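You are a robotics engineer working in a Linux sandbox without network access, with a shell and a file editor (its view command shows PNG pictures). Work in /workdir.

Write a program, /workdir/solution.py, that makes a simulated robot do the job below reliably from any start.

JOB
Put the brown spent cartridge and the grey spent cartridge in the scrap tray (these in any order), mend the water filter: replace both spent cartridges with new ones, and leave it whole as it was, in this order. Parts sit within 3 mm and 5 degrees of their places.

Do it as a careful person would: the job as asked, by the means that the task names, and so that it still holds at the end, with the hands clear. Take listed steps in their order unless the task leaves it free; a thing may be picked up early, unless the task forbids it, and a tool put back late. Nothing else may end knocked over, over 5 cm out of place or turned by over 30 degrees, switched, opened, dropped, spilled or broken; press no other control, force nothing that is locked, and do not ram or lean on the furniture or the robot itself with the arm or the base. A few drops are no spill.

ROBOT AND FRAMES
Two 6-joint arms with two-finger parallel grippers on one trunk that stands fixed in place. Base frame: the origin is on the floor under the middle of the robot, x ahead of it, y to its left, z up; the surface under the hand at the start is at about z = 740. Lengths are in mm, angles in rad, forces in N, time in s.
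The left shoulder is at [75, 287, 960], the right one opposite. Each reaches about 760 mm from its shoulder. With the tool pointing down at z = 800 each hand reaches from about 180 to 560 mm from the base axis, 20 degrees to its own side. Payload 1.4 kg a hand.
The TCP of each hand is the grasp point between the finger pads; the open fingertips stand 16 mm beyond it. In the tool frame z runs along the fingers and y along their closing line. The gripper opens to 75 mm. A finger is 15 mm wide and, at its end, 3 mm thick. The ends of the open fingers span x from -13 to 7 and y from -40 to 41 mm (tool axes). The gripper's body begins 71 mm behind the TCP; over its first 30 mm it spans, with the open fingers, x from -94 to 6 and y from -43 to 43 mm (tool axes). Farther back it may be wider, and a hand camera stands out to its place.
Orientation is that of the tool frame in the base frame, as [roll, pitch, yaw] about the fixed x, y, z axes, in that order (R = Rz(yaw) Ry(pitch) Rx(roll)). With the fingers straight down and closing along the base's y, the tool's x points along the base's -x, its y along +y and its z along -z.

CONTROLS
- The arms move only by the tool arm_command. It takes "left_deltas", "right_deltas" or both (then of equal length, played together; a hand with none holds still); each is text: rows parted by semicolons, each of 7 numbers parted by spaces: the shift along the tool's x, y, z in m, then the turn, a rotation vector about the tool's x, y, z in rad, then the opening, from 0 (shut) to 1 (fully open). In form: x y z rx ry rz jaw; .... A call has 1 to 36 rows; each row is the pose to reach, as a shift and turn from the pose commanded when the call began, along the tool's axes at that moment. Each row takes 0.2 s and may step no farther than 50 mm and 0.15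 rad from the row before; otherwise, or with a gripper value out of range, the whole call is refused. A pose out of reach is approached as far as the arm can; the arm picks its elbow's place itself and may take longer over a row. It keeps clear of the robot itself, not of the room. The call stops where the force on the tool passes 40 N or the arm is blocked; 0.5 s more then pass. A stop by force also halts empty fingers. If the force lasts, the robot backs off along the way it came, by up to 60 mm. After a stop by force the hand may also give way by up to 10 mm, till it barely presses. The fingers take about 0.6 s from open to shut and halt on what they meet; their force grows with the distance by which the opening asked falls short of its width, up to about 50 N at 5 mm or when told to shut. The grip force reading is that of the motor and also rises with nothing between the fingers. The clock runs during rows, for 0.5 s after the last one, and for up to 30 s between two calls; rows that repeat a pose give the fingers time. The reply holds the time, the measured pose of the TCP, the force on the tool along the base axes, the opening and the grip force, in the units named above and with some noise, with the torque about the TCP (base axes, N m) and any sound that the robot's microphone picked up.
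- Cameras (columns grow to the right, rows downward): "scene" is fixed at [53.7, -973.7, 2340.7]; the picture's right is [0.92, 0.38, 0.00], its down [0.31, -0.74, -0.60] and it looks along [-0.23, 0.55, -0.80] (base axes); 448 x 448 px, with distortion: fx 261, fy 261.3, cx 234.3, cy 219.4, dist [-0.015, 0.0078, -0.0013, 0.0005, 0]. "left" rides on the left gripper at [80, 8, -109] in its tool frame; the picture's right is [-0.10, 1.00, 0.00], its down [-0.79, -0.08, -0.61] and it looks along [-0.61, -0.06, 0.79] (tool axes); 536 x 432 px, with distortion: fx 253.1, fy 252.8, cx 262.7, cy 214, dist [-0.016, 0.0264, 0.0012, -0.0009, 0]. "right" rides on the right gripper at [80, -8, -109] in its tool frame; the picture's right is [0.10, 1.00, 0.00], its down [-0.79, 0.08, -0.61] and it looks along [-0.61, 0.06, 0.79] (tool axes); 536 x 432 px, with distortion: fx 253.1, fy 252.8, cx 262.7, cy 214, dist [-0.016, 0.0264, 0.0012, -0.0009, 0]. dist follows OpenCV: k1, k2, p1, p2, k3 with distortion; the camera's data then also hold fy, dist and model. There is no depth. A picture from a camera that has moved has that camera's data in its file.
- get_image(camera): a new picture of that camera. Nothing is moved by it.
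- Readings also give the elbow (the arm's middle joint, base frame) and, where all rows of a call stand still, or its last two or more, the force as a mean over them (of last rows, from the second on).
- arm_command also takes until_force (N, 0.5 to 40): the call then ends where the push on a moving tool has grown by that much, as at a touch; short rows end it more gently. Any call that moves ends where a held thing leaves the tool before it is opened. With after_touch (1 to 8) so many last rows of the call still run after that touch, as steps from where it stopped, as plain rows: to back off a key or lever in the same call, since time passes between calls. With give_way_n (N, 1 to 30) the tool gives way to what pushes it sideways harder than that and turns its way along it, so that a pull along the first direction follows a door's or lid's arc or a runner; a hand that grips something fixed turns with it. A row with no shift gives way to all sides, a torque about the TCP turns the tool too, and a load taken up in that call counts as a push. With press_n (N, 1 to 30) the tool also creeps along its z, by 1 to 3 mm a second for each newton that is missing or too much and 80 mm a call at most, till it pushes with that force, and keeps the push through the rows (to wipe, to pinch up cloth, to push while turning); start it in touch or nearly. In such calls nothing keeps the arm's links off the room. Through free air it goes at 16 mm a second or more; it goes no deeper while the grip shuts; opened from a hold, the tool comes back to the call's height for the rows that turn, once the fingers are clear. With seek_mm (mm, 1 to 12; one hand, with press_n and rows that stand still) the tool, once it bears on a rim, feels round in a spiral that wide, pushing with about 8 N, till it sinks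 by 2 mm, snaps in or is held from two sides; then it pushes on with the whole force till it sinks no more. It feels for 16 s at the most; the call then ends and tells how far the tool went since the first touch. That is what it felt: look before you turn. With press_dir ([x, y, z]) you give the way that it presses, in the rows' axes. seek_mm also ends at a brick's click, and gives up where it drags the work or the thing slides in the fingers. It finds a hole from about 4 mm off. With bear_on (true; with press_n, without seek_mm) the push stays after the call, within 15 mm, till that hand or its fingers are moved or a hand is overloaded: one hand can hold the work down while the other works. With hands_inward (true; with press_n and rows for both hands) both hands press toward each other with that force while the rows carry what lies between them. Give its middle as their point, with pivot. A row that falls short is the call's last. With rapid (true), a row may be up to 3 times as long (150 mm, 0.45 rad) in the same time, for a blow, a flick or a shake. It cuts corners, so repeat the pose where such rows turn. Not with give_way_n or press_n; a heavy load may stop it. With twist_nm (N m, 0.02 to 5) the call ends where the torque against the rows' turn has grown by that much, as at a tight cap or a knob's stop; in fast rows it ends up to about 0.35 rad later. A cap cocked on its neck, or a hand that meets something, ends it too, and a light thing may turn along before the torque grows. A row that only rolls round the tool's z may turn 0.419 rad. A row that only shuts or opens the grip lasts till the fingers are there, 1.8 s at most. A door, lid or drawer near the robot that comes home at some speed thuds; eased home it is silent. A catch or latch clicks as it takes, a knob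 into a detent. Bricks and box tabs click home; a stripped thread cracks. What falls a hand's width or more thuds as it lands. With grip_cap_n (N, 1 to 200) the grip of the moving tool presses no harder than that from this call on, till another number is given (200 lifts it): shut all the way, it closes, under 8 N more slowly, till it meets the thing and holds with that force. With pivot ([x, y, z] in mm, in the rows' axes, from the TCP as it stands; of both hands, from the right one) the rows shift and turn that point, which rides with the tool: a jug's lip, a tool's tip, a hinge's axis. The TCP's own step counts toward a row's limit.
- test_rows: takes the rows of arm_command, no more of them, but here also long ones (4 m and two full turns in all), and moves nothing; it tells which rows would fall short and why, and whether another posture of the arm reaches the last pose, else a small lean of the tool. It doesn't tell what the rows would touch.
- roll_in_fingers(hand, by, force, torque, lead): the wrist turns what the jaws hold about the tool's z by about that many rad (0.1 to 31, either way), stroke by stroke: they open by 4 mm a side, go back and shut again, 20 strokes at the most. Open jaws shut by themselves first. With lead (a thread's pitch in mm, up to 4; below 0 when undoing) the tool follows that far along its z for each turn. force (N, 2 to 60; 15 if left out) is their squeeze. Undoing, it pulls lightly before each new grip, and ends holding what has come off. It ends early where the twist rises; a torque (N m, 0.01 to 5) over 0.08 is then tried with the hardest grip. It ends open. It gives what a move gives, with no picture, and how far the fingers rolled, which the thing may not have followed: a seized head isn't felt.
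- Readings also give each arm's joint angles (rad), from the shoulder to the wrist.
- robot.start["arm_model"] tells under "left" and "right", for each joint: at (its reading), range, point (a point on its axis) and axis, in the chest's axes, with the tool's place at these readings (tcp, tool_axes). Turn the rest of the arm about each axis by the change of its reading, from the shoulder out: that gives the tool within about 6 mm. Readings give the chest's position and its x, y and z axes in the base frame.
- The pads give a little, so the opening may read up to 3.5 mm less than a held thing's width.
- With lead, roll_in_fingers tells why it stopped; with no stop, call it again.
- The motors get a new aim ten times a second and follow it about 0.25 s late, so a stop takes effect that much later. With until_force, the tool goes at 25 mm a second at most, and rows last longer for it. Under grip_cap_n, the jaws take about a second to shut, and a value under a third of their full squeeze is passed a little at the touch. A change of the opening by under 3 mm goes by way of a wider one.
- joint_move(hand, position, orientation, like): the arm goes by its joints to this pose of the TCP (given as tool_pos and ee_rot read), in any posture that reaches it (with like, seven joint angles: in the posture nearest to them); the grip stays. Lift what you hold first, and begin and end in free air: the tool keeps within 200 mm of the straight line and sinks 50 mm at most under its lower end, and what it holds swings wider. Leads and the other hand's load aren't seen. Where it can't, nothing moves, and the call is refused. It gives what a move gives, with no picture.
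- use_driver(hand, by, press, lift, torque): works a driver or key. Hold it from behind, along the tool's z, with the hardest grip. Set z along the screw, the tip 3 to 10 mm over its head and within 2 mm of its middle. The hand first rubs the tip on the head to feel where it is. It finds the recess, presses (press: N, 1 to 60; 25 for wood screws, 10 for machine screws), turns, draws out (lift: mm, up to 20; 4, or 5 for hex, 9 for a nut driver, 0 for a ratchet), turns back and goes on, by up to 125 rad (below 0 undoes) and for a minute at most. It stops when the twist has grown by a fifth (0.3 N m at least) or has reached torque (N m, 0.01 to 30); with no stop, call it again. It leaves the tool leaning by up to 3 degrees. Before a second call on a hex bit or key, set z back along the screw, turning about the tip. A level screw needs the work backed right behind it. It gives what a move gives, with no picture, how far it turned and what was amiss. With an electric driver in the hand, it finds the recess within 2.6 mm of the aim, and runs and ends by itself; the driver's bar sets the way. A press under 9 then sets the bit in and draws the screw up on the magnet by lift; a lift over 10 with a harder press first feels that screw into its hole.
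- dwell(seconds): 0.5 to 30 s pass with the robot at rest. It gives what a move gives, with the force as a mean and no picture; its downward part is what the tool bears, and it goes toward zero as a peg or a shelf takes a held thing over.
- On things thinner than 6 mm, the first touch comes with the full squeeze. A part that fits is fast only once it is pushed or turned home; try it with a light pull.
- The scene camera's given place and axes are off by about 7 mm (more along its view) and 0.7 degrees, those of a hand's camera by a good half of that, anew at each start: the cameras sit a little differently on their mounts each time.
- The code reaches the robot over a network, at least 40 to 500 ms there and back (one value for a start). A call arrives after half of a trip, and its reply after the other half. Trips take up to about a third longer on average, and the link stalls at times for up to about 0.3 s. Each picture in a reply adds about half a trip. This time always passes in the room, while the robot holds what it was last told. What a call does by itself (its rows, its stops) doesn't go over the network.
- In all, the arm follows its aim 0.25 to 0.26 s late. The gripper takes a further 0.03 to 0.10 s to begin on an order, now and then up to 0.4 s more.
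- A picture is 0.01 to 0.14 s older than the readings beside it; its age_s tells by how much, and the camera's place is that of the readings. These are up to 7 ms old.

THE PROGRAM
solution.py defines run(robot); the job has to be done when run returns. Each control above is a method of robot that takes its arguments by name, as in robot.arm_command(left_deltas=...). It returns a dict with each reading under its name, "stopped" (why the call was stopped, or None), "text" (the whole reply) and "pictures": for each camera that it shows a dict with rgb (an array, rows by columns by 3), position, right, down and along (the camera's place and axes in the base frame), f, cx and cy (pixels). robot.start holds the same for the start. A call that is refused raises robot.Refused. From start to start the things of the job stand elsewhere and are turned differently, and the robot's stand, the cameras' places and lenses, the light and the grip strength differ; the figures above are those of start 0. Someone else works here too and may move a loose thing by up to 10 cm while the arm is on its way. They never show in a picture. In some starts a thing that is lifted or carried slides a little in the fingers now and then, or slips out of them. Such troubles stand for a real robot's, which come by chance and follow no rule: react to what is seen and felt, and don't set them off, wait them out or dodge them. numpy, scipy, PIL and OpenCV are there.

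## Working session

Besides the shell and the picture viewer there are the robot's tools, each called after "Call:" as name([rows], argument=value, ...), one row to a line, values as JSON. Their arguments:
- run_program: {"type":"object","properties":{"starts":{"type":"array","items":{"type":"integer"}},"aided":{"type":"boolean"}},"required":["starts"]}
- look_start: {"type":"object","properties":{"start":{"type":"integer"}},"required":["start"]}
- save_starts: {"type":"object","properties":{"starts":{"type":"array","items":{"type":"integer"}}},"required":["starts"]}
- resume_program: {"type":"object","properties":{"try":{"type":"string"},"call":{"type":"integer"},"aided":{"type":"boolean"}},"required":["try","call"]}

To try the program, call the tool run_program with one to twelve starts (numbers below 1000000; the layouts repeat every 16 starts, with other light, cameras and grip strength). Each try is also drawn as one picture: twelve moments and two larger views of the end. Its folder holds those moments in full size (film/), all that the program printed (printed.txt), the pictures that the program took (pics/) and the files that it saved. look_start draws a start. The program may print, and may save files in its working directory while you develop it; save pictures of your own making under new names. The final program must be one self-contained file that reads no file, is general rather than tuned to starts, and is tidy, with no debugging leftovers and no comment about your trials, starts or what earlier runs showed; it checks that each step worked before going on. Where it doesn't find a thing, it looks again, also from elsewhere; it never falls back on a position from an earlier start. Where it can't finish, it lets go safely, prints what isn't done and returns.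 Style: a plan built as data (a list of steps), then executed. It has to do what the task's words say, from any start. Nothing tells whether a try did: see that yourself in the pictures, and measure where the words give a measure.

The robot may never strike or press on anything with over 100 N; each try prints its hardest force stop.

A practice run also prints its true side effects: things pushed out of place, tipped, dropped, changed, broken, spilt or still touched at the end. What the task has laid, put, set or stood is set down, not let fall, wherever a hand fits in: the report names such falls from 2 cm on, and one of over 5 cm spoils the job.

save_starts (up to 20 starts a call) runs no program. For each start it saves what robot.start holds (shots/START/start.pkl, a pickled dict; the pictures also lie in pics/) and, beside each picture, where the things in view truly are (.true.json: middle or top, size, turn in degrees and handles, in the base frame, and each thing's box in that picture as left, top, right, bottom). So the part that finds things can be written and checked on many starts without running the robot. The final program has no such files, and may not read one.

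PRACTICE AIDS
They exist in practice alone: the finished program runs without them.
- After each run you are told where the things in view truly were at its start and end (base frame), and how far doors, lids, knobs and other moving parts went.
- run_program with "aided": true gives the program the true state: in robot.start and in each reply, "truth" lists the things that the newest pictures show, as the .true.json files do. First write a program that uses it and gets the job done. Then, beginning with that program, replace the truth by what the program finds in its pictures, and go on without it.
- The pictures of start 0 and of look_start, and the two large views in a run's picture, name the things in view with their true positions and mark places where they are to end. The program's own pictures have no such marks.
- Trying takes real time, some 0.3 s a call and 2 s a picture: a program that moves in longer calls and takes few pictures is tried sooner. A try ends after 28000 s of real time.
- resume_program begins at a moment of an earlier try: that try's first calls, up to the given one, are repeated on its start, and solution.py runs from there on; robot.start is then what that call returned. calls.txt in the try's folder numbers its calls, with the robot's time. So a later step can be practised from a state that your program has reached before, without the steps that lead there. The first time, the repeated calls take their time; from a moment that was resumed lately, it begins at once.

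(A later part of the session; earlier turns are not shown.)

```bash
cd /workdir && cat src/p4_arm.py src/p5_world.py
```

```text
# ---------------------------------------------------------------- the arms

FULL_OPENING = 75.0
# What the readings leave out: six joint offsets, the sag of shoulder and elbow for each metre
# of lever, and the shift and turn of the camera on its mount.
USUAL_ERRORS = np.r_[np.zeros(6), 0.02, 0.05, np.zeros(6)]
ERROR_SPREAD = np.repeat([0.04, 0.06, 5.0, 0.006], [6, 2, 3, 3])
JOINT_STIFFNESS = np.repeat([80e3, 10e3], 3)    # N mm a rad
# How far beyond its true goal a joint may be aimed: to make up for lag, and to press.
MOST_TRIM, MOST_GIVE = np.repeat([0.025, 0.05], 3), 0.17


class Trouble(Exception):
    """Something could not be done as planned."""


class Arm:
    """One arm. Poses and joint angles are true ones, unless they are called read or aimed."""

    def __init__(self, robot, name, slot):
        self.robot, self.name, self.side, self.slot = robot, name, SIDES[name], slot
        self.errors = USUAL_ERRORS.copy()
        self.table_colour = None
        self.take_readings(robot.start)
        self.given_mount = inv(self.read_tool) @ camera_pose(robot.start["pictures"][name])
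        self.aimed_tool, self.aimed_opening = self.read_tool, min(self.opening, FULL_OPENING)
        self.trim = np.zeros(6)
        self.heard = ""

    def take_readings(self, reply):
        angles = reply[f"{self.name}_ee_rot"]
        self.read_tool = shift(*reply[f"{self.name}_tool_pos"])
        self.read_tool[:3, :3] = Rotation.from_euler("xyz", angles).as_matrix()
        self.opening = reply[f"{self.name}_gripper_width"]

    def slack(self, joints, errors):
        """By how much the true joint angles exceed the read ones."""
        elbow, _, tool = arm_frames(self.side, joints)
        hand = (tool @ [-44, 0, -120, 1])[..., :2]
        levers = np.zeros_like(joints)
        levers[..., 1] = norm(hand - ARM_BASE[:2] * [1, self.side], axis=-1) - SHOULDER_OFFSET
        levers[..., 2] = norm(hand - elbow[..., :2, 3], axis=-1)
        return errors[:6] + levers / 1000 * np.r_[0, errors[6:8], 0, 0, 0]

    def joints(self):
        read = solve_joints(self.side, self.read_tool)
        return read + self.slack(read, self.errors)

    def tool(self):
        return tool_pose(self.side, self.joints())

    def boxes(self):
        _, wrist, tool = arm_frames(self.side, self.joints())
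        return [box((-270, 50), (-45, 45), (-45, 45), wrist),
                box((-50, 10), (-50, 50), (-70, 16), tool),
                box((-97, 112), (-55, 55), (-220, -70), tool)]

    def mount(self, change=UNCHANGED):
        """The camera in the tool frame."""
        errors = self.errors + change[self.slot]
        return shift(*errors[8:11]) @ self.given_mount @ twist(np.r_[0, 0, 0, errors[11:]])

    def camera(self, read_tool, change=UNCHANGED):
        read = solve_joints(self.side, read_tool)
        joints = read + self.slack(read, self.errors + change[self.slot])
        return tool_pose(self.side, joints) @ self.mount(change)

    def pose(self, change=UNCHANGED):
        """The frame in which a held thing is kept: that of the camera that sees it."""
        return self.camera(self.read_tool, change)

    def as_read(self, joints):
        return joints - self.slack(joints - self.slack(joints, self.errors), self.errors)

    def leeway(self, joints):
        """How far the joints stay from their nearest limit; negative beyond it."""
        read = joints - self.slack(joints, self.errors)
        within = np.minimum(read - JOINTS_LOW, JOINTS_HIGH - read).min(-1)
        return np.minimum(within, joints[..., 2] - JOINTS_LOW[2])

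    def view(self):
        picture = self.robot.get_image(camera=self.name)["pictures"][self.name]
        view = View(self, picture)
        self.read_tool = view.read_tool
        return view

    def send(self, aims):
        """One call through these aimed tool poses."""
        rows = [np.r_[untwist(inv(self.aimed_tool) @ aim) / np.repeat([1000, 1], 3),
                      self.aimed_opening / FULL_OPENING] for aim in aims]
        text = "; ".join(" ".join(f"{value:.6f}" for value in row) for row in rows)
        reply = self.robot.arm_command(**{f"{self.name}_deltas": text})
        self.take_readings(reply)
        self.aimed_tool = aims[-1]
        self.heard += reply.get("heard") or ""
        if reply["stopped"] or "out of reach" in reply["text"]:
            self.aimed_tool, self.trim = self.read_tool, np.zeros(6)
            raise Trouble(reply["stopped"] or f"the {self.name} arm fell short of its aim")

    def follow(self, way, stride=32.0):
        """Go through these joint angles, by up to stride mm a row, and come to rest."""
        aims, last = [], solve_joints(self.side, self.aimed_tool)
        for goal in np.clip(self.as_read(np.array(way)) + self.trim, JOINTS_LOW, JOINTS_HIGH):
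            probe = tool_pose(self.side, np.linspace(last, goal, 11))
            steps = np.array([untwist(step) for step in inv(probe[:-1]) @ probe[1:]])
            rows = 10 * (norm(steps.reshape(-1, 2, 3), axis=2) / [stride, 0.125]).max()
            aims.extend(tool_pose(self.side, np.linspace(last, goal, int(rows) + 2)[1:]))
            last = goal
        aims += aims[-1:] * 2
        for first in range(0, len(aims), 36):
            self.send(aims[first:first + 36])

    def fly(self, way):
        """Go through free air. A tool that ends far off was not commanded as assumed: start anew."""
        self.trim = np.zeros(6)
        self.follow(way)
        if not near(self.read_tool, self.aimed_tool, 35, 0.055):
            self.aimed_tool = self.read_tool
            self.follow(way[-1:])

    def glide(self, tool, stride=10.0):
        """Take the tool to a pose along a straight line."""
        aimed = solve_joints(self.side, self.aimed_tool) - self.trim
        start = tool_pose(self.side, aimed + self.slack(aimed, self.errors))
        step = untwist(inv(start) @ tool)
        parts = np.linspace(0, 1, int(norm(step[:3]) / stride) + 2)[1:]
        way = np.array([start @ twist(part * step) for part in parts])
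        self.follow(solve_joints(self.side, way), 1.2 * stride)

    def press(self, tool, force, point, wiggle=0.0):
        """Bear with a force at a point of the tool frame, turning to and fro by the wiggle.

        The aim lies beyond the pose by as much as the soft joints give under that force.
        """
        way, middle = [], shift(*(tool @ np.r_[point, 1])[:3])
        for angle in wiggle * np.array([0, 1, -1, 1, -1, 0]) if wiggle else [0]:
            joints = solve_joints(self.side, middle @ turn(Z, angle) @ inv(middle) @ tool)
            levers = jacobian(lambda step: tool_pose(self.side, joints + step) @ np.r_[point, 1], 6)
            give = force @ levers[:3] / JOINT_STIFFNESS
            way += [joints + give * MOST_GIVE / np.abs(give).max(initial=MOST_GIVE)] * 2
        self.follow(way, 12)

    def rise(self, height):
        """Go straight up from where the tool is."""
        self.trim = np.zeros(6)
        self.glide(shift(z=height) @ self.tool())

    def miss(self, tool, point=(0, 0, 0)):
        """Where a point of the tool frame is, less where it would be at this tool pose."""
        return ((self.tool() - tool) @ np.r_[point, 1])[:3]

    def learn_lag(self, tool):
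        """Aim beyond later poses by most of what the joints now lag behind this one."""
        lag = solve_joints(self.side, tool) - self.joints()
        self.trim = np.clip(self.trim + 0.7 * lag, -MOST_TRIM, MOST_TRIM)

    def sink(self):
        """Go straight down in short steps, till the tool no longer follows."""
        for tool in shift(z=np.arange(0, -400, -8.0)) @ self.tool():
            self.glide(tool)
            if self.miss(tool)[2] > 8:
                return

    def rest(self):
        self.send([self.aimed_tool] * 2)

    def set_opening(self, opening):
        if opening != self.aimed_opening:
            self.aimed_opening = opening
            self.rest()

    @property
    def empty(self):
        """Whether the fingers have shut on nothing."""
        return self.opening < 5
# ---------------------------------------------------------------- what is where

THINGS = {"jug": JUG, "lid": LID, "tray": TRAY, "sheet": SHEET,
          "front spent cartridge": SPENT_CARTRIDGE, "rear spent cartridge": SPENT_CARTRIDGE,
          "first new cartridge": NEW_CARTRIDGE, "second new cartridge": NEW_CARTRIDGE}
CARTRIDGES = (NEW_CARTRIDGE, SPENT_CARTRIDGE)
# How far off a pose may be, along and about the thing's own axes.
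LOOSE = np.array([30, 30, 0.7, 0.004, 0.004, 0.3])
SEATED = np.array([0.5, 0.5, 0.4, 0.004, 0.004, 0.004])
IN_NOTCH = np.array([0.5, 0.5, 0.4, 0.01, 0.01, 0.05])
SET_DOWN = np.array([4, 4, 0.7, 0.004, 0.004, 0.1])
NUDGED = np.array([1.5, 1.5, 0, 0, 0, 0.01])
HANDLED = np.array([4, 4, 4, 0.08, 0.08, 0.12])
# The same along and about the axes of the tool that holds it.
GRIPPED = np.array([3, 3, 3, 0.015, 0.08, 0.015])
SLID = np.array([2, 0.2, 2, 0.002, 0.04, 0.002])
SEARCH_RADIUS = 140.0
ON_ITS_SIDE = shift(z=24) @ turn(Y, 1.48)   # a cartridge, with its x axis downward


def attitudes(shape):
    """The ways in which a part may be turned after a fall."""
    if shape is LID:
        leans, way, spin = np.radians(lattice([5, 25, 45, 65], range(0, 360, 30),
                                              range(0, 360, 10))).T
    else:
        leans, way, spin = np.radians(np.vstack([
            lattice([0], [0], range(0, 360, 10)),
            lattice([20, 40, 60], range(0, 360, 24), range(0, 360, 30)),
            lattice([85, 110], range(0, 360, 15), range(0, 360, 30))])).T
    return turn(Z, way) @ turn(Y, leans) @ turn(Z, spin)


class Thing:
    def __init__(self, name, shape, slot):
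        self.name, self.shape, self.slot = name, shape, slot
        self.support = None     # the jug or arm that carries it; None for the table
        self.local = None       # its pose in the frame of that support; None if unknown
        self.oriented = False   # whether it is certain which way it is turned
        self.home = False       # whether it has been pressed home in its seat
        self.refusals = 0       # how often it would not go into its seat
        self.lost_at = None     # the point over the table at which it last went missing

    def pose(self, change=UNCHANGED):
        local = self.local @ twist(change[self.slot])
        return local if self.support is None else self.support.pose(change) @ local

    def centre(self):
        return (self.pose() @ [0, 0, self.shape.centre, 1])[:3]

    def top(self):
        return apply(self.pose(), self.shape.corners)[:, 2].max()

    @property
    def held(self):
        return isinstance(self.support, Arm)

    @property
    def lying(self):
        return self.shape in CARTRIDGES and bool(lean(self.pose()) > 0.9)

    @property
    def tumbled(self):
        """Whether it leans, lies, or is in the jug without being in its seat."""
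        return bool(lean(self.pose()) > 0.2) or self.base is not self and not self.home

    def roll(self):
        """The direction round its own axis that points downward, or away from the hand."""
        x, y = self.grip()[:2, 2] if self.held else -self.pose()[2, :2]
        return np.arctan2(y, x)

    def grips(self):
        """The ways in which the thing can be taken as it now stands or lies."""
        grips = list(self.shape.grips) if self.oriented or self.tumbled else []
        return grips + grips_on_body(self.roll()) if self.lying else grips

    def grip(self):
        """The tool that holds the thing, in the thing's frame."""
        return inv(self.pose()) @ self.support.tool()

    @property
    def base(self):
        """What moves when this thing is pushed."""
        return self.support if isinstance(self.support, Thing) else self


class World:
    """The poses of the things and the errors of the arms, in one Kalman filter."""

    def __init__(self, robot):
        self.arms = [Arm(robot, name, 14 * n + np.arange(14)) for n, name in enumerate(SIDES)]
        self.things = {name: Thing(name, shape, 28 + 6 * n + np.arange(6))
                       for n, (name, shape) in enumerate(THINGS.items())}
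        self.jug, self.lid, self.tray, self.sheet, *self.cartridges = self.things.values()
        self.covariance = np.zeros((len(UNCHANGED), len(UNCHANGED)))
        self.random = np.random.default_rng(0)
        self.table_edges = None     # rows of outward normal (x, y) and offset
        for arm in self.arms:
            self.loosen(arm, ERROR_SPREAD)
        self.put(self.lid, self.jug, LID_SEAT, SEATED)
        self.lid.home = True
        for cartridge, socket in zip(self.cartridges, SOCKETS):
            self.put(cartridge, self.jug, socket, IN_NOTCH)
            cartridge.oriented = cartridge.home = True

    def known(self, without=()):
        return [thing for thing in self.things.values()
                if thing.base.local is not None and thing not in without]

    def other(self, arm):
        return self.arms[1 - self.arms.index(arm)]

    def load(self, arm):
        return next((thing for thing in self.things.values() if thing.support is arm), None)

    def boxes(self, without=()):
        return [(pose @ frame, half) for thing in self.known(without) for pose in [thing.pose()]
                for frame, half in thing.shape.boxes]

    def obstacles(self, arm, without=()):
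        """All that is in an arm's way: the things that it doesn't hold, and the other arm."""
        return self.boxes(without=[self.load(arm), *without]) + self.other(arm).boxes()

    def put(self, thing, support, local, spread):
        thing.support, thing.local = support, local
        self.covariance[thing.slot] = self.covariance[:, thing.slot] = 0
        self.loosen(thing, spread)

    def forget(self, thing):
        self.put(thing, None, None, 0)
        thing.oriented = thing.home = False

    def lose(self, thing):
        if thing.local is not None:
            thing.lost_at = np.r_[thing.centre()[:2], TABLE + 60]
            self.forget(thing)

    def hold(self, thing, arm, pose):
        """A thing is in the fingers at about this pose. Held by its flats, it is set square."""
        held = inv(arm.tool()) @ pose
        if arm.opening < 22 and abs(held[Y, Y]) > 0.85:
            held = twist(np.r_[0, 0, 0, np.cross(held[:3, Y], [0, np.sign(held[Y, Y]), 0])]) @ held
        self.put(thing, arm, inv(arm.mount()) @ held, 0)
        self.let_slide(thing, GRIPPED)

    def let_slide(self, thing, spread):
        grip = thing.grip()
        slope = jacobian(lambda step: untwist(grip @ twist(step) @ inv(grip)), 6) * spread
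        self.covariance[np.ix_(thing.slot, thing.slot)] += slope @ slope.T

    def loosen(self, item, spread):
        self.covariance[item.slot, item.slot] += np.square(spread)

    def expect(self, model, items):
        """The pose that a model gives, its derivative and its covariance."""
        expected = model(UNCHANGED)
        involved = np.eye(len(UNCHANGED))[np.concatenate([item.slot for item in set(items)])]
        slope = jacobian(lambda step: untwist(inv(expected) @ model(step @ involved)),
                         len(involved)) @ involved
        noise = np.repeat([0.2 + 0.003 * norm(expected[:3, 3]), 0.005], 3)
        return expected, slope, slope @ self.covariance @ slope.T + np.diag(noise ** 2)

    def correct(self, fit, expected, slope, spread):
        difference, weight = fit.weigh(expected, spread)
        gain = self.covariance @ slope.T @ weight
        change = gain @ difference
        self.covariance -= gain @ slope @ self.covariance
        self.covariance = (self.covariance + self.covariance.T) / 2
        for arm in self.arms:
            arm.errors += change[arm.slot]
        for thing in self.known():
            thing.local = thing.local @ twist(change[thing.slot])

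    def observe_fingers(self, view):
        """Learn how the camera sits on its hand from where it shows the fingers."""
        trace = finger_outline(view.opening)
        expected, slope, spread = self.expect(lambda change: inv(view.arm.mount(change)),
                                              [view.arm])
        guesses = expected @ shift(*lattice(*[np.arange(-14, 15, 1.4)] * 3).T)
        pixels, normals = outline_pixels(view, guesses, *trace[:2])
        shade = brightness(view.rgb)
        step = sample(shade, pixels + 2 * normals) - sample(shade, pixels - 2 * normals)
        guess = guesses[np.clip(step, -0.5, 0.5).sum(1).argmax()]
        fit = fit_outline(view, lambda pose: trace, view.frame_mask(), guess, spread, (4, 3, 2))
        if fit.agrees(expected, spread):
            self.correct(fit, expected, slope, spread)

    def mask(self, view, thing):
        """1 where neither the gripper nor anything of the thing's own colour is in view."""
        mask, camera = view.open_mask(), inv(view.camera())
        for other in self.known(without=[thing]):
            hulls = []
            if other.shape.colour == thing.shape.colour or other.support is view.arm:
                hulls = [piece.corners for piece in other.shape.pieces.values()]
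            elif other is self.jug and thing.shape.colour == "blue":
                hulls = [JUG_HANDLE]
            pose = camera @ other.pose()
            for hull in hulls:
                if apply(pose, hull)[:, 2].mean() > 30:
                    paint(mask, view.project(apply(pose, hull)), 0, margin=3)
        return mask

    def tracer(self, view, thing):
        """A function that gives the thing's outline, less what other things hide."""
        camera, boxes = view.camera(), self.boxes(without=[thing, self.load(view.arm)])
        if self.load(self.other(view.arm)):
            boxes += self.other(view.arm).boxes()
        sunk = thing.support is self.jug and thing.local[2, 3] < 60
        shown = {name: piece for name, piece in thing.shape.pieces.items()
                 if not (sunk and name in ("body", "rib"))}

        def trace(pose):
            points, tangents, pieces = outline(shown, pose)
            keep = in_sight(camera[:3, 3], apply(camera @ pose, points), boxes)
            return points[keep], tangents[keep], pieces[keep]

        return trace

    def candidates(self, views, thing, yaws, floor, around=None):
        """Level poses at which the views suggest the thing, the likeliest first."""
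        shape, maps = thing.shape, {}
        masks = [self.mask(view, thing) for view in views]
        images = [view.evidence(shape.colour) * mask for view, mask in zip(views, masks)]
        for height in np.unique(shape.stencil[:, 2]):
            votes, voters = (sum(view.from_above(layer, floor + height)
                                 for view, layer in zip(views, layers))
                             for layers in (images, masks))
            maps[height] = votes / (voters + 1)
        scores, best_yaws = match_stencil(shape.stencil, maps, yaws)
        if around is not None:
            scores[norm(MAP_POINTS[..., :2] - around[:2], axis=-1) > SEARCH_RADIUS] = -1
        while scores.max() > 0.05:
            cell = np.unravel_index(scores.argmax(), scores.shape)
            yield shift(*MAP_POINTS[cell][:2], floor) @ turn(Z, best_yaws[cell])
            scores[norm(MAP_POINTS - MAP_POINTS[cell], axis=-1) < 60] = -1

    def guesses(self, view, thing, mask):
        """Poses worth trying for a thing that isn't quite where it was expected."""
        pose, camera = thing.pose(), view.camera()
        if thing.support is view.arm:
            drop, swing = lattice([0, -7], [-0.4, -0.2, 0, 0.2, 0.4]).T
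            return list(shift(z=drop) @ view.arm.tool() @ turn(Y, swing) @ inv(thing.grip()))
        yaws = [0] if thing.shape in CARTRIDGES else heading(pose) + np.arange(-0.6, 0.61, 0.06)
        found = list(islice(self.candidates([view], thing, yaws, pose[2, 3], pose[:3, 3]), 1))
        if found and thing.shape in CARTRIDGES:
            turned = inv(camera) @ found[0] @ turn(Z, np.radians(np.arange(0, 360, 8)))
            scores, turned = match_silhouettes(view, mask, thing.shape, turned, 8)
            found = [camera @ turned[scores.argmax()]]
        return found + [pose @ turn(Z, np.pi) for pose in found if thing.shape.marks]

    def observe(self, view, thing, search=False):
        """Learn from how a view shows a thing. Returns whether it does show it."""
        def expectation():
            return self.expect(lambda change: inv(view.camera(change)) @ thing.pose(change),
                               [view.arm, thing, thing.support or thing])

        def oriented(fit):
            close = thing.shape not in CARTRIDGES or norm(fit.pose[:3, 3]) < 340
            return not thing.shape.marks or close and any(map(fit.shows, thing.shape.marks))

        mask, trace = self.mask(view, thing), self.tracer(view, thing)
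        expected, slope, spread = expectation()
        fits = [fit_outline(view, trace, mask, expected, spread, (10, 5, 3, 2))]
        fits = [fit for fit in fits if fit.agrees(expected, spread)]
        if search and not (fits and (thing.oriented or oriented(fits[0]))):
            wide = np.diag(np.minimum(np.diag(spread), 400) + LOOSE ** 2 + HANDLED ** 2 / 4)
            for guess in inv(view.camera()) @ np.reshape(self.guesses(view, thing, mask),
                                                         (-1, 4, 4)):
                fit = fit_outline(view, trace, mask, guess, wide, (10, 5, 3, 2))
                fits += [fit] * bool(fit.agrees(guess, wide))
        if not fits:
            return False
        fit = max(fits, key=lambda fit: (oriented(fit), fit.merit))
        if thing.shape in CARTRIDGES and not oriented(fit):
            fit.ignore_spin(expected)
        if not fit.agrees(expected, spread):
            self.relocate(thing, view.camera() @ fit.pose)
            expected, slope, spread = expectation()
            if not fit.agrees(expected, spread):
                return False
        thing.oriented |= oriented(fit)
        self.correct(fit, expected, slope, spread)
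        return True

    def take_in(self, view, wanted=None):
        """Learn from all that a view shows. Returns the things that it shows."""
        inside = [thing for thing in self.cartridges if thing.support is self.jug]
        covered = [self.jug, *inside] if self.lid.support is self.jug else []
        shown = []
        for thing in self.known(without=[self.sheet, *covered]):
            in_hand = thing.support is view.arm
            standing = thing not in inside and not thing.held and lean(thing.pose()) < 0.1
            search = in_hand or standing and (thing is wanted or view.share(thing) > 0.8)
            if (in_hand or view.clarity(thing) > 0) and self.observe(view, thing, search):
                shown.append(thing)
        return shown

    def relocate(self, thing, seen):
        """Forget where a thing was: it has been moved to about this pose."""
        if thing.held:
            self.hold(thing, thing.support, seen)
            return
        old, new = thing.centre(), seen @ [0, 0, thing.shape.centre, 1]
        motion = shift(*new[:2]) @ turn(Z, heading(seen @ inv(thing.pose()))) @ shift(*-old[:2])
        self.put(thing.base, None, motion @ thing.base.local, LOOSE)
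        thing.oriented = False

    def find(self, views, thing):
        """Look for a thing that stands anywhere on the table. Returns whether it was found."""
        seat = np.eye(4) if thing.base is thing else thing.local
        yaws = [0] if thing.shape in CARTRIDGES else np.radians(np.arange(0, 360, 5))
        before, thing.base.local, thing.oriented = thing.base.local, None, False
        if thing is self.jug:   # its rim looks the same either way round
            yaws = yaws[np.cos(yaws - heading(before)) > 0]
        for pose in list(islice(self.candidates(views, thing, yaws, TABLE + seat[2, 3]), 6)):
            if distance_to(self.boxes(), pose[:3, 3] + [0, 0, 30]) < 10 and thing is not self.tray:
                continue
            self.put(thing.base, None, pose @ inv(seat), LOOSE)
            views = sorted(views, key=lambda view: -view.clarity(thing))
            if sum(self.observe(view, thing, search=True)
                   for view in views if view.clarity(thing) > 0) >= 2:
                return True
            thing.base.local = None
        self.put(thing.base, None, before, LOOSE)
        return False

    def patches(self, views, thing):
        """Points over the table at which the views agree on a thing's colour, the best first."""
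        boxes = self.boxes(without=[thing]) + TRUNK
        grid = np.array([MAP_POINTS + [0, 0, TABLE + z] for z in range(15, 180, 20)])
        votes, voters = np.zeros((2, *grid.shape[:3]))
        possible = (self.inland(grid[..., :2]) > -60) & (
            (grid[..., 2] < TABLE + 80) | (distance_to(boxes[:len(JUG.boxes)], grid) < 70))
        for view in views:
            mask = self.mask(view, thing)
            colour = cv2.dilate(view.evidence(thing.shape.colour) * mask, CROSS, iterations=3)
            vote, voter = (np.array([view.at(image, layer) for layer in grid])
                           for image in (np.maximum(colour, -0.3), mask))
            shown = possible & (voter > 0)
            shown[shown] = in_sight(view.camera()[:3, 3], grid[shown], boxes)
            votes, voters = votes + shown * vote, voters + shown * voter
        blur = (thing.shape.radius / 47) ** 2 * np.array([0, 1, 1])
        scores = ndimage.gaussian_filter(np.maximum(votes - 0.7, 0) / (voters + 1), blur)
        while scores.max() > 0.02:
            best = grid[np.unravel_index(scores.argmax(), scores.shape)]
            yield best
            scores[norm(grid - best, axis=-1) < 70] = 0

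    def tumbled_poses(self, views, thing):
        """Poses near the thing's present one, any way up, that the views suggest."""
        shape, cameras = thing.shape, np.array([view.camera() for view in views])
        poses = shift(*thing.centre()) @ attitudes(shape) @ shift(z=-shape.centre)
        scores, shifted = zip(*(
            match_silhouettes(view, self.mask(view, thing), shape, inv(view.camera()) @ poses, 24)
            for view in views))
        scores = np.sum(scores, axis=0)
        middles = (cameras[:, None] @ shifted @ [0, 0, shape.centre, 1])[..., :3]
        lengthwise = poses[:, :3, X if shape is LID else Z]
        for _ in range(14):
            best = scores.argmax()
            scores[norm(lengthwise - lengthwise[best], axis=1) < 0.35] = -np.inf
            middle = crossing(cameras[:, :3, 3], middles[:, best])
            pose = shift(*middle - thing.centre()) @ poses[best]
            yield shift(z=max(TABLE - apply(pose, shape.corners)[:, 2].min(), 0)) @ pose

    def fit_views(self, views, thing, pose):
        """Fit a thing's outline to several views at once. Returns the merit and the pose."""
        noise = np.diag((HANDLED / 3) ** 2)
        sources = [(view, self.tracer(view, thing), self.mask(view, thing)) for view in views]
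        for reaches in ([12], [9], [7], [5], [4], [3], [3, 2]):
            spread = (reaches[0] / 2) ** 2 * noise
            merit, information, pull = 0, inv(spread), np.zeros(6)
            for view, trace, mask in sources:
                expected = inv(view.camera()) @ pose
                fit = fit_outline(view, trace, mask, expected, spread, reaches)
                difference, weight = fit.weigh(expected, noise)
                merit, information = merit + fit.good * fit.merit, information + weight
                pull += weight @ difference
            pose = pose @ twist(np.linalg.solve(information, pull))
        return merit, pose

    def make_out(self, views, thing):
        """Make out how a thing lies near where it is supposed. Returns whether it is there."""
        def best_of(poses):
            return max((self.fit_views(views, thing, pose) for pose in poses), key=itemgetter(0))

        _, pose = best_of(self.tumbled_poses(views, thing))
        merit, pose = best_of(pose @ turn(Z, np.arange(12) * np.pi / 6))
        self.put(thing, None, pose, HANDLED)
        if (np.abs(apply(inv(self.jug.pose()), thing.centre()[None])) < [113, 58, 250]).all():
            self.put(thing, self.jug, inv(self.jug.pose()) @ pose, HANDLED)
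        if merit < 70 or sum(self.observe(view, thing) for view in views) < 2:
            self.forget(thing)
        return thing.local is not None

    def map_table(self, views):
        """Find the table's front and ends as straight steps in brightness beyond the things."""
        slopes, counts, boxes = 0, 0, self.boxes() + TRUNK
        for view in views:
            shown = ((view.from_above(view.open_mask(), TABLE) > 0.99)
                     & in_sight(view.camera()[:3, 3], MAP_POINTS + [0, 0, TABLE], boxes))
            shown = ndimage.binary_erosion(shown, iterations=4)[..., None]
            slopes += shown * np.dstack(np.gradient(view.from_above(brightness(view.rgb), TABLE)))
            counts += shown
        feet = np.array([thing.pose()[:2, 3] for thing in self.known()])
        used = (counts[..., 0] > 0) & (depth_inside(feet, MAP_POINTS[..., :2]) > -450)
        points, slopes = MAP_POINTS[used][:, :2], slopes[used] / counts[used]
        _, back, _, foot = self.sheet.pose()[:2].T
        front = x, y, _ = straight_edge(points, slopes, feet, -back, 0.3)
        ends = [straight_edge(points, slopes, feet, np.array(end), 0.03)
                for end in ((y, -x), (-y, x))]
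        self.table_edges = np.array([front, *ends, (*back, back @ foot + 100)])

    def inland(self, points):
        """How far points (x, y) lie from the table's edge; negative beyond it."""
        return (self.table_edges[:, 2] - points @ self.table_edges[:, :2].T).min(-1)
```

```bash
cd /workdir && cat src/p6_planning.py src/p8_plan.py
```

```text
# ---------------------------------------------------------------- choosing grips, places and ways

TABLE_TOP = box((-2000, 2000), (-2000, 2000), (0, TABLE))
FARTHEST_GRIP = 680.0   # from the foot of an arm
STOPOVER_COST = 12.0


@dataclass
class Goal:
    """The poses at which a thing may be left, in the frame of a landmark or else of the base."""
    landmark: Thing
    local: np.ndarray
    costs: np.ndarray

    def poses(self):
        return self.local if self.landmark is None else self.landmark.pose() @ self.local


def shortfall(value, enough):
    """0 where the value is enough, rising to 1 where it is zero."""
    return np.clip(1 - value / enough, 0, 1)


def headroom(thing, landmark):
    """How far a thing has to go straight up to come free."""
    if landmark is None or landmark.shape is not JUG:
        return 50.0
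    return 45.0 if thing.shape is LID else 120.0


def clearance(boxes, arm, joints, balls):
    """The least gap between the furniture or the boxes and an arm with these balls at its tool."""
    elbow, wrist, tool = arm_frames(arm.side, joints)
    forearm = np.linspace(elbow[..., :3, 3], wrist[..., :3, 3], 4, axis=-2)
    centres = np.concatenate([apply(tool, balls[:, :3]), forearm], axis=-2)
    radii = np.r_[balls[:, 3], np.full(4, 42)]
    return (distance_to(boxes + TRUNK + [TABLE_TOP], centres) - radii).min(-1)


def strain(world, arm, thing, grips, goal, more_boxes=()):
    """The cost of having a thing at each pose of a goal (rows) in each grip (columns)."""
    lifts = shift(z=np.array([0, headroom(thing, goal.landmark)]))[:, None]
    boxes, poses = [*world.boxes(without=[thing]), *more_boxes], lifts @ goal.poses()
    costs = np.full((len(goal.local), len(grips)), np.inf)
    for cost, grip in zip(costs.T, grips):
        joints = solve_joints(arm.side, poses @ grip.tool)
        leeway = arm.leeway(joints).min(0)
        able = leeway > 0
        if able.any():
            joints, leeway = joints[:, able], leeway[able]
            closing = np.linspace(grip.opening, grip.width, 4)
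            gap = clearance(boxes, arm, joints[0], gripper_balls(*closing))
            bend = joints[..., 2].min(0) - JOINTS_LOW[2]
            cost[able] = (np.interp(gap, [-7, 2, 3, 15], [60, 25, 4.8, 0], left=np.inf)
                          + 4 * shortfall(leeway, 0.15) + 3 * shortfall(bend, 0.5))
    return costs + goal.costs[:, None]


def table_spots(world, thing, attitude=np.eye(4)):
    """Free places for a thing on the table; the best have room all round and are in easy reach."""
    boxes, balls = world.boxes(without=[thing]) + TRUNK, thing.shape.balls
    room = np.minimum(*(distance_to(boxes, MAP_POINTS + [0, 0, TABLE + z]) for z in (20, 60)))
    places = MAP_POINTS[::5, ::5][room[::5, ::5] > 45]
    x, y, _ = places[world.inland(places[:, :2]) > 50].T
    poses = shift(x, y, TABLE)[:, None] @ turn(Z, np.arange(16) * np.pi / 8) @ attitude
    poses = poses.reshape(-1, 4, 4)
    centres = apply(poses, balls[:, :3])[..., :2]
    cells = (centres - MAP_POINTS[0, 0, :2]) / CELL
    gap = (ndimage.map_coordinates(room, cells.T, order=1).T - balls[:, 3]).min(1)
    inland = (world.inland(centres) - balls[:, 3]).min(1) + 15
    spare = FARTHEST_GRIP - norm(np.abs(poses[:, :2, 3]) - ARM_BASE[:2], axis=1)
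    costs = 8 * shortfall(gap, 60) + 6 * shortfall(inland, 60) + 10 * shortfall(spare, 140)
    free = (gap > 12) & (inland > 0)
    return Goal(None, poses[free], costs[free])


def tray_spots(world, thing):
    """Free places for a cartridge in the tray; the first one has to leave a place within reach."""
    places = lattice([-35, 35], [-52, -18, 18, 52], [TRAY_FLOOR])
    local = shift(*places.T)[:, None] @ turn(Z, np.arange(24) * np.pi / 12)
    middles = apply(world.tray.pose(), places + [0, 0, 50])

    def spots(boxes, costs=0.0):
        gap = distance_to(boxes, middles) - 28
        costs = np.where(gap > 0, costs + 3 * shortfall(gap, 30), np.inf)
        free = costs < np.inf
        return Goal(world.tray, local[free].reshape(-1, 4, 4), np.repeat(costs[free], 24))

    boxes, onward = world.boxes(without=[thing, world.tray]), np.zeros(len(places))
    if (distance_to(boxes, middles) > 0).all():
        grips = [grip for grip in thing.shape.grips if grip.width < 15]
        for index, pose in enumerate(world.tray.pose() @ local[:, 0]):
            taken = [(pose @ frame, half) for frame, half in thing.shape.boxes]
            onward[index] = min(strain(world, arm, thing, grips, spots(taken), taken).min(initial=30)
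                                for arm in world.arms)
    return spots(boxes, onward - onward.min())


def best_hold(world, thing, goal):
    """The cheapest way to take a thing straight to a goal: cost, arm, grip."""
    best, grips = (np.inf, None, None), thing.grips()
    here = Goal(thing.support, thing.local[None], np.zeros(1))
    for arm in world.arms:
        taking = strain(world, arm, thing, grips, here)[0] + [grip.cost for grip in grips]
        for index in np.argsort(taking):
            if taking[index] + goal.costs.min(initial=np.inf) < best[0]:
                cost = taking[index] + strain(world, arm, thing, [grips[index]], goal).min()
                if cost < best[0]:
                    best = cost, arm, grips[index]
    return best


def best_place(world, thing, goal):
    """The cheapest pose of a goal for a thing as it sits in the hand: cost, landmark, pose."""
    arm = thing.support
    costs = strain(world, arm, thing, [Grip(thing.grip(), arm.opening, 0)], goal)[:, 0]
    if not np.isfinite(costs).any():
        return np.inf, None, None
    return costs.min(), goal.landmark, goal.local[costs.argmin()]


def stopovers(world, thing, goal, grips, attitude=np.eye(4)):
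    """Places on the table from which one of these grips can take a thing on to a goal."""
    spots, few = table_spots(world, thing, attitude), np.argsort(goal.costs)[:300]
    goal = Goal(goal.landmark, goal.local[few], goal.costs[few])
    onward = np.full(len(spots.local), np.inf)
    for arm in world.arms:
        leaving = strain(world, arm, thing, grips, goal).min(0, initial=np.inf)
        leaving += [grip.cost for grip in grips]
        for index in np.argsort(leaving)[:6]:
            taking = strain(world, arm, thing, [grips[index]], spots)[:, 0]
            onward = np.minimum(onward, taking + leaving[index])
    able = onward < np.inf
    return Goal(None, spots.local[able], onward[able] + STOPOVER_COST)


def choose(best, world, thing, goal, bearable):
    """The best hold or place on the way to a goal.

    If the straight way costs more than is bearable, the thing may first be stood on the table.
    A cartridge that can't even be stood up is first laid down in a handier direction.
    """
    options = [(np.inf,)]
    if thing.oriented or goal.landmark is not world.jug:
        options.append(best(world, thing, goal))
    if not options[-1][0] < bearable:
        goal = stopovers(world, thing, goal, thing.shape.grips)
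        options.append(best(world, thing, goal))
    if thing.shape in CARTRIDGES and all(option[0] > 3 * STOPOVER_COST for option in options):
        roll = thing.roll()
        goal = stopovers(world, thing, goal, grips_on_body(roll), ON_ITS_SIDE @ turn(Z, -roll))
        options.append(best(world, thing, goal))
    cost, *choice = min(options, key=itemgetter(0))
    if cost == np.inf:
        raise Trouble(f"no hand can take the {thing.name} there")
    return choice


def viewpoint(world, arms, thing, distance, used):
    """Arm and joints for a look at a thing, away from the camera places already used, or None."""
    yaw, tilt, scale = lattice(np.radians(np.arange(-180, 180, 20)),
                               np.radians(np.arange(-10, 61, 10)), [0.85, 1, 1.2]).T
    centre, options = thing.centre(), []
    yaw, tilt = yaw + world.random.uniform(0, 0.35), tilt + world.random.uniform(-0.08, 0.08)
    tools = (shift(*centre) @ turn(Z, yaw) @ turn(Y, np.pi - tilt)
             @ shift(0.26 * scale * distance - 80, 0, 109 - 0.97 * scale * distance))
    points = apply(thing.pose(), thing.shape.face)
    points = points[world.random.choice(len(points), 16)]
    for arm in arms:
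        joints, eyes = solve_joints(arm.side, tools), (tools @ arm.mount())[:, :3, 3]
        boxes = world.obstacles(arm, without=[thing])
        hidden = 1 - np.mean([in_sight(point, eyes, boxes) for point in points], axis=0)
        able = ((arm.leeway(joints) > 0.02) & (hidden < 0.8)
                & (clearance(world.obstacles(arm), arm, joints, laden(world, arm)) > 40))
        cost = (norm(joints - arm.joints(), axis=1) + 3 * np.abs(scale - 1) + 12 * hidden
                + 3 * np.abs(tilt - 0.1) + 0.5 * norm(joints[:, 4:], axis=1)
                + 4 * shortfall(joints[:, 2] - JOINTS_LOW[2], 0.45))
        for eye in used:
            cost += 8 * shortfall(norm(eyes - eye, axis=1), 0.6 * distance)
        cost[~able] = np.inf
        options.append((cost.min(), arm, joints[cost.argmin()]))
    cost, arm, joints = min(options, key=itemgetter(0))
    return (arm, joints) if cost < np.inf else None


def laden(world, arm):
    """The gripper and its load as balls in the tool frame."""
    balls, load = gripper_balls(arm.opening), world.load(arm)
    if load is None:
        return balls
    centres = apply(inv(arm.tool()) @ load.pose(), load.shape.balls[:, :3])
    return np.vstack([balls, np.c_[centres, load.shape.balls[:, 3]]])


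def route(world, arm, goal):
    """Joint angles through which an arm gets to the given ones, well clear of everything."""
    boxes, balls = world.obstacles(arm), laden(world, arm)
    ends = np.array([arm.joints(), goal])
    end_gaps, end_points = clearance(boxes, arm, ends, balls), tool_pose(arm.side, ends)[:, :3, 3]

    def clear(joints):
        away = norm(tool_pose(arm.side, joints)[:, None, :3, 3] - end_points, axis=2)
        wanted = np.minimum((end_gaps - 2 + 0.2 * away).min(1), 30)
        return clearance(boxes, arm, joints, balls) > wanted

    random = world.random
    raised = shift(z=np.arange(25, 200, 25.0))[:, None] @ tool_pose(arm.side, ends)
    between = ends[0] + (ends[1] - ends[0]) * random.uniform(-0.1, 1.1, (400, 1))
    stops = np.vstack([solve_joints(arm.side, raised.reshape(-1, 4, 4)),
                       between + random.normal(0, [0.2, 0.25, 0.25, 0.25, 0.1, 0.1], (400, 6))])
    stops = np.vstack([ends, stops[(arm.leeway(stops) > 0) & clear(stops)][:90]])
    marks = apply(tool_pose(arm.side, stops), 100 * np.eye(3)).reshape(len(stops), -1)
    marks = np.c_[marks, 200 * stops]
    lengths, checked = norm(marks[:, None] - marks, axis=2) + 30, set()
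    while True:
        total, following = dijkstra(lengths, indices=1, return_predecessors=True)
        if total[0] == np.inf:
            raise Trouble(f"the {arm.name} arm has no clear way")
        path = [0]
        while path[-1] != 1:
            path.append(following[path[-1]])
        for leg in set(zip(path, path[1:])) - checked:
            if not clear(np.linspace(*stops[list(leg)], int(lengths[leg] / 25) + 2)).all():
                lengths[leg] = lengths[leg[::-1]] = 0
                break
            checked.add(leg)
        else:
            return stops[path[1:]]
# ---------------------------------------------------------------- the job

# A seat holds a part that is level and all the way down; sideways, the jug may have been nudged.
SEAT_TOLERANCE = np.array([9, 9, 4, 0.08, 0.08, 0.1])


@dataclass
class Step:
    text: str
    thing: str
    spots: callable     # (world, thing) -> the Goal
    done: callable      # (world, thing) -> whether the thing is as the step wants it


def on_table(world, thing):
    return thing.pose()[2, 3] < TABLE + 12 and lean(thing.pose()) < 0.1


def in_tray(world, thing):
    x, y, z = (inv(world.tray.pose()) @ thing.pose() @ [0, 0, 40, 1])[:3]
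    return abs(x) < 50 and abs(y) < 70 and z < 55


def seating(text, name, seat):
    """The step that puts a part at its own place in the jug."""
    def spots(world, thing):
        return Goal(world.jug, seat[None], np.zeros(1))

    def done(world, thing):
        middle = shift(z=thing.shape.centre)
        offset = untwist(inv(world.jug.pose() @ seat @ middle) @ thing.pose() @ middle)
        return thing.home and (np.abs(offset) < SEAT_TOLERANCE).all()

    return Step(text, name, spots, done)


def build_plan():
    return [
        Step("take the lid off", "lid", table_spots, on_table),
        Step("scrap the front spent cartridge", "front spent cartridge", tray_spots, in_tray),
        Step("scrap the rear spent cartridge", "rear spent cartridge", tray_spots, in_tray),
        seating("seat a new cartridge in the front socket", "first new cartridge", SOCKETS[0]),
        seating("seat a new cartridge in the rear socket", "second new cartridge", SOCKETS[1]),
        seating("click the lid on", "lid", LID_SEAT),
    ]


def run(robot):
    worker, steps = Worker(robot), build_plan()
    try:
        worker.get_ready()
        worker.find_everything()
        while steps:
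            step = steps[0]
            worker.bring(worker.world.things[step.thing], step.spots, step.done)
            print(f"Done: {steps.pop(0).text}")
    except Trouble as trouble:
        print(f"Giving up: {trouble}")
    finally:
        worker.stand_back()
        for step in steps:
            print(f"Not done: {step.text}")
```

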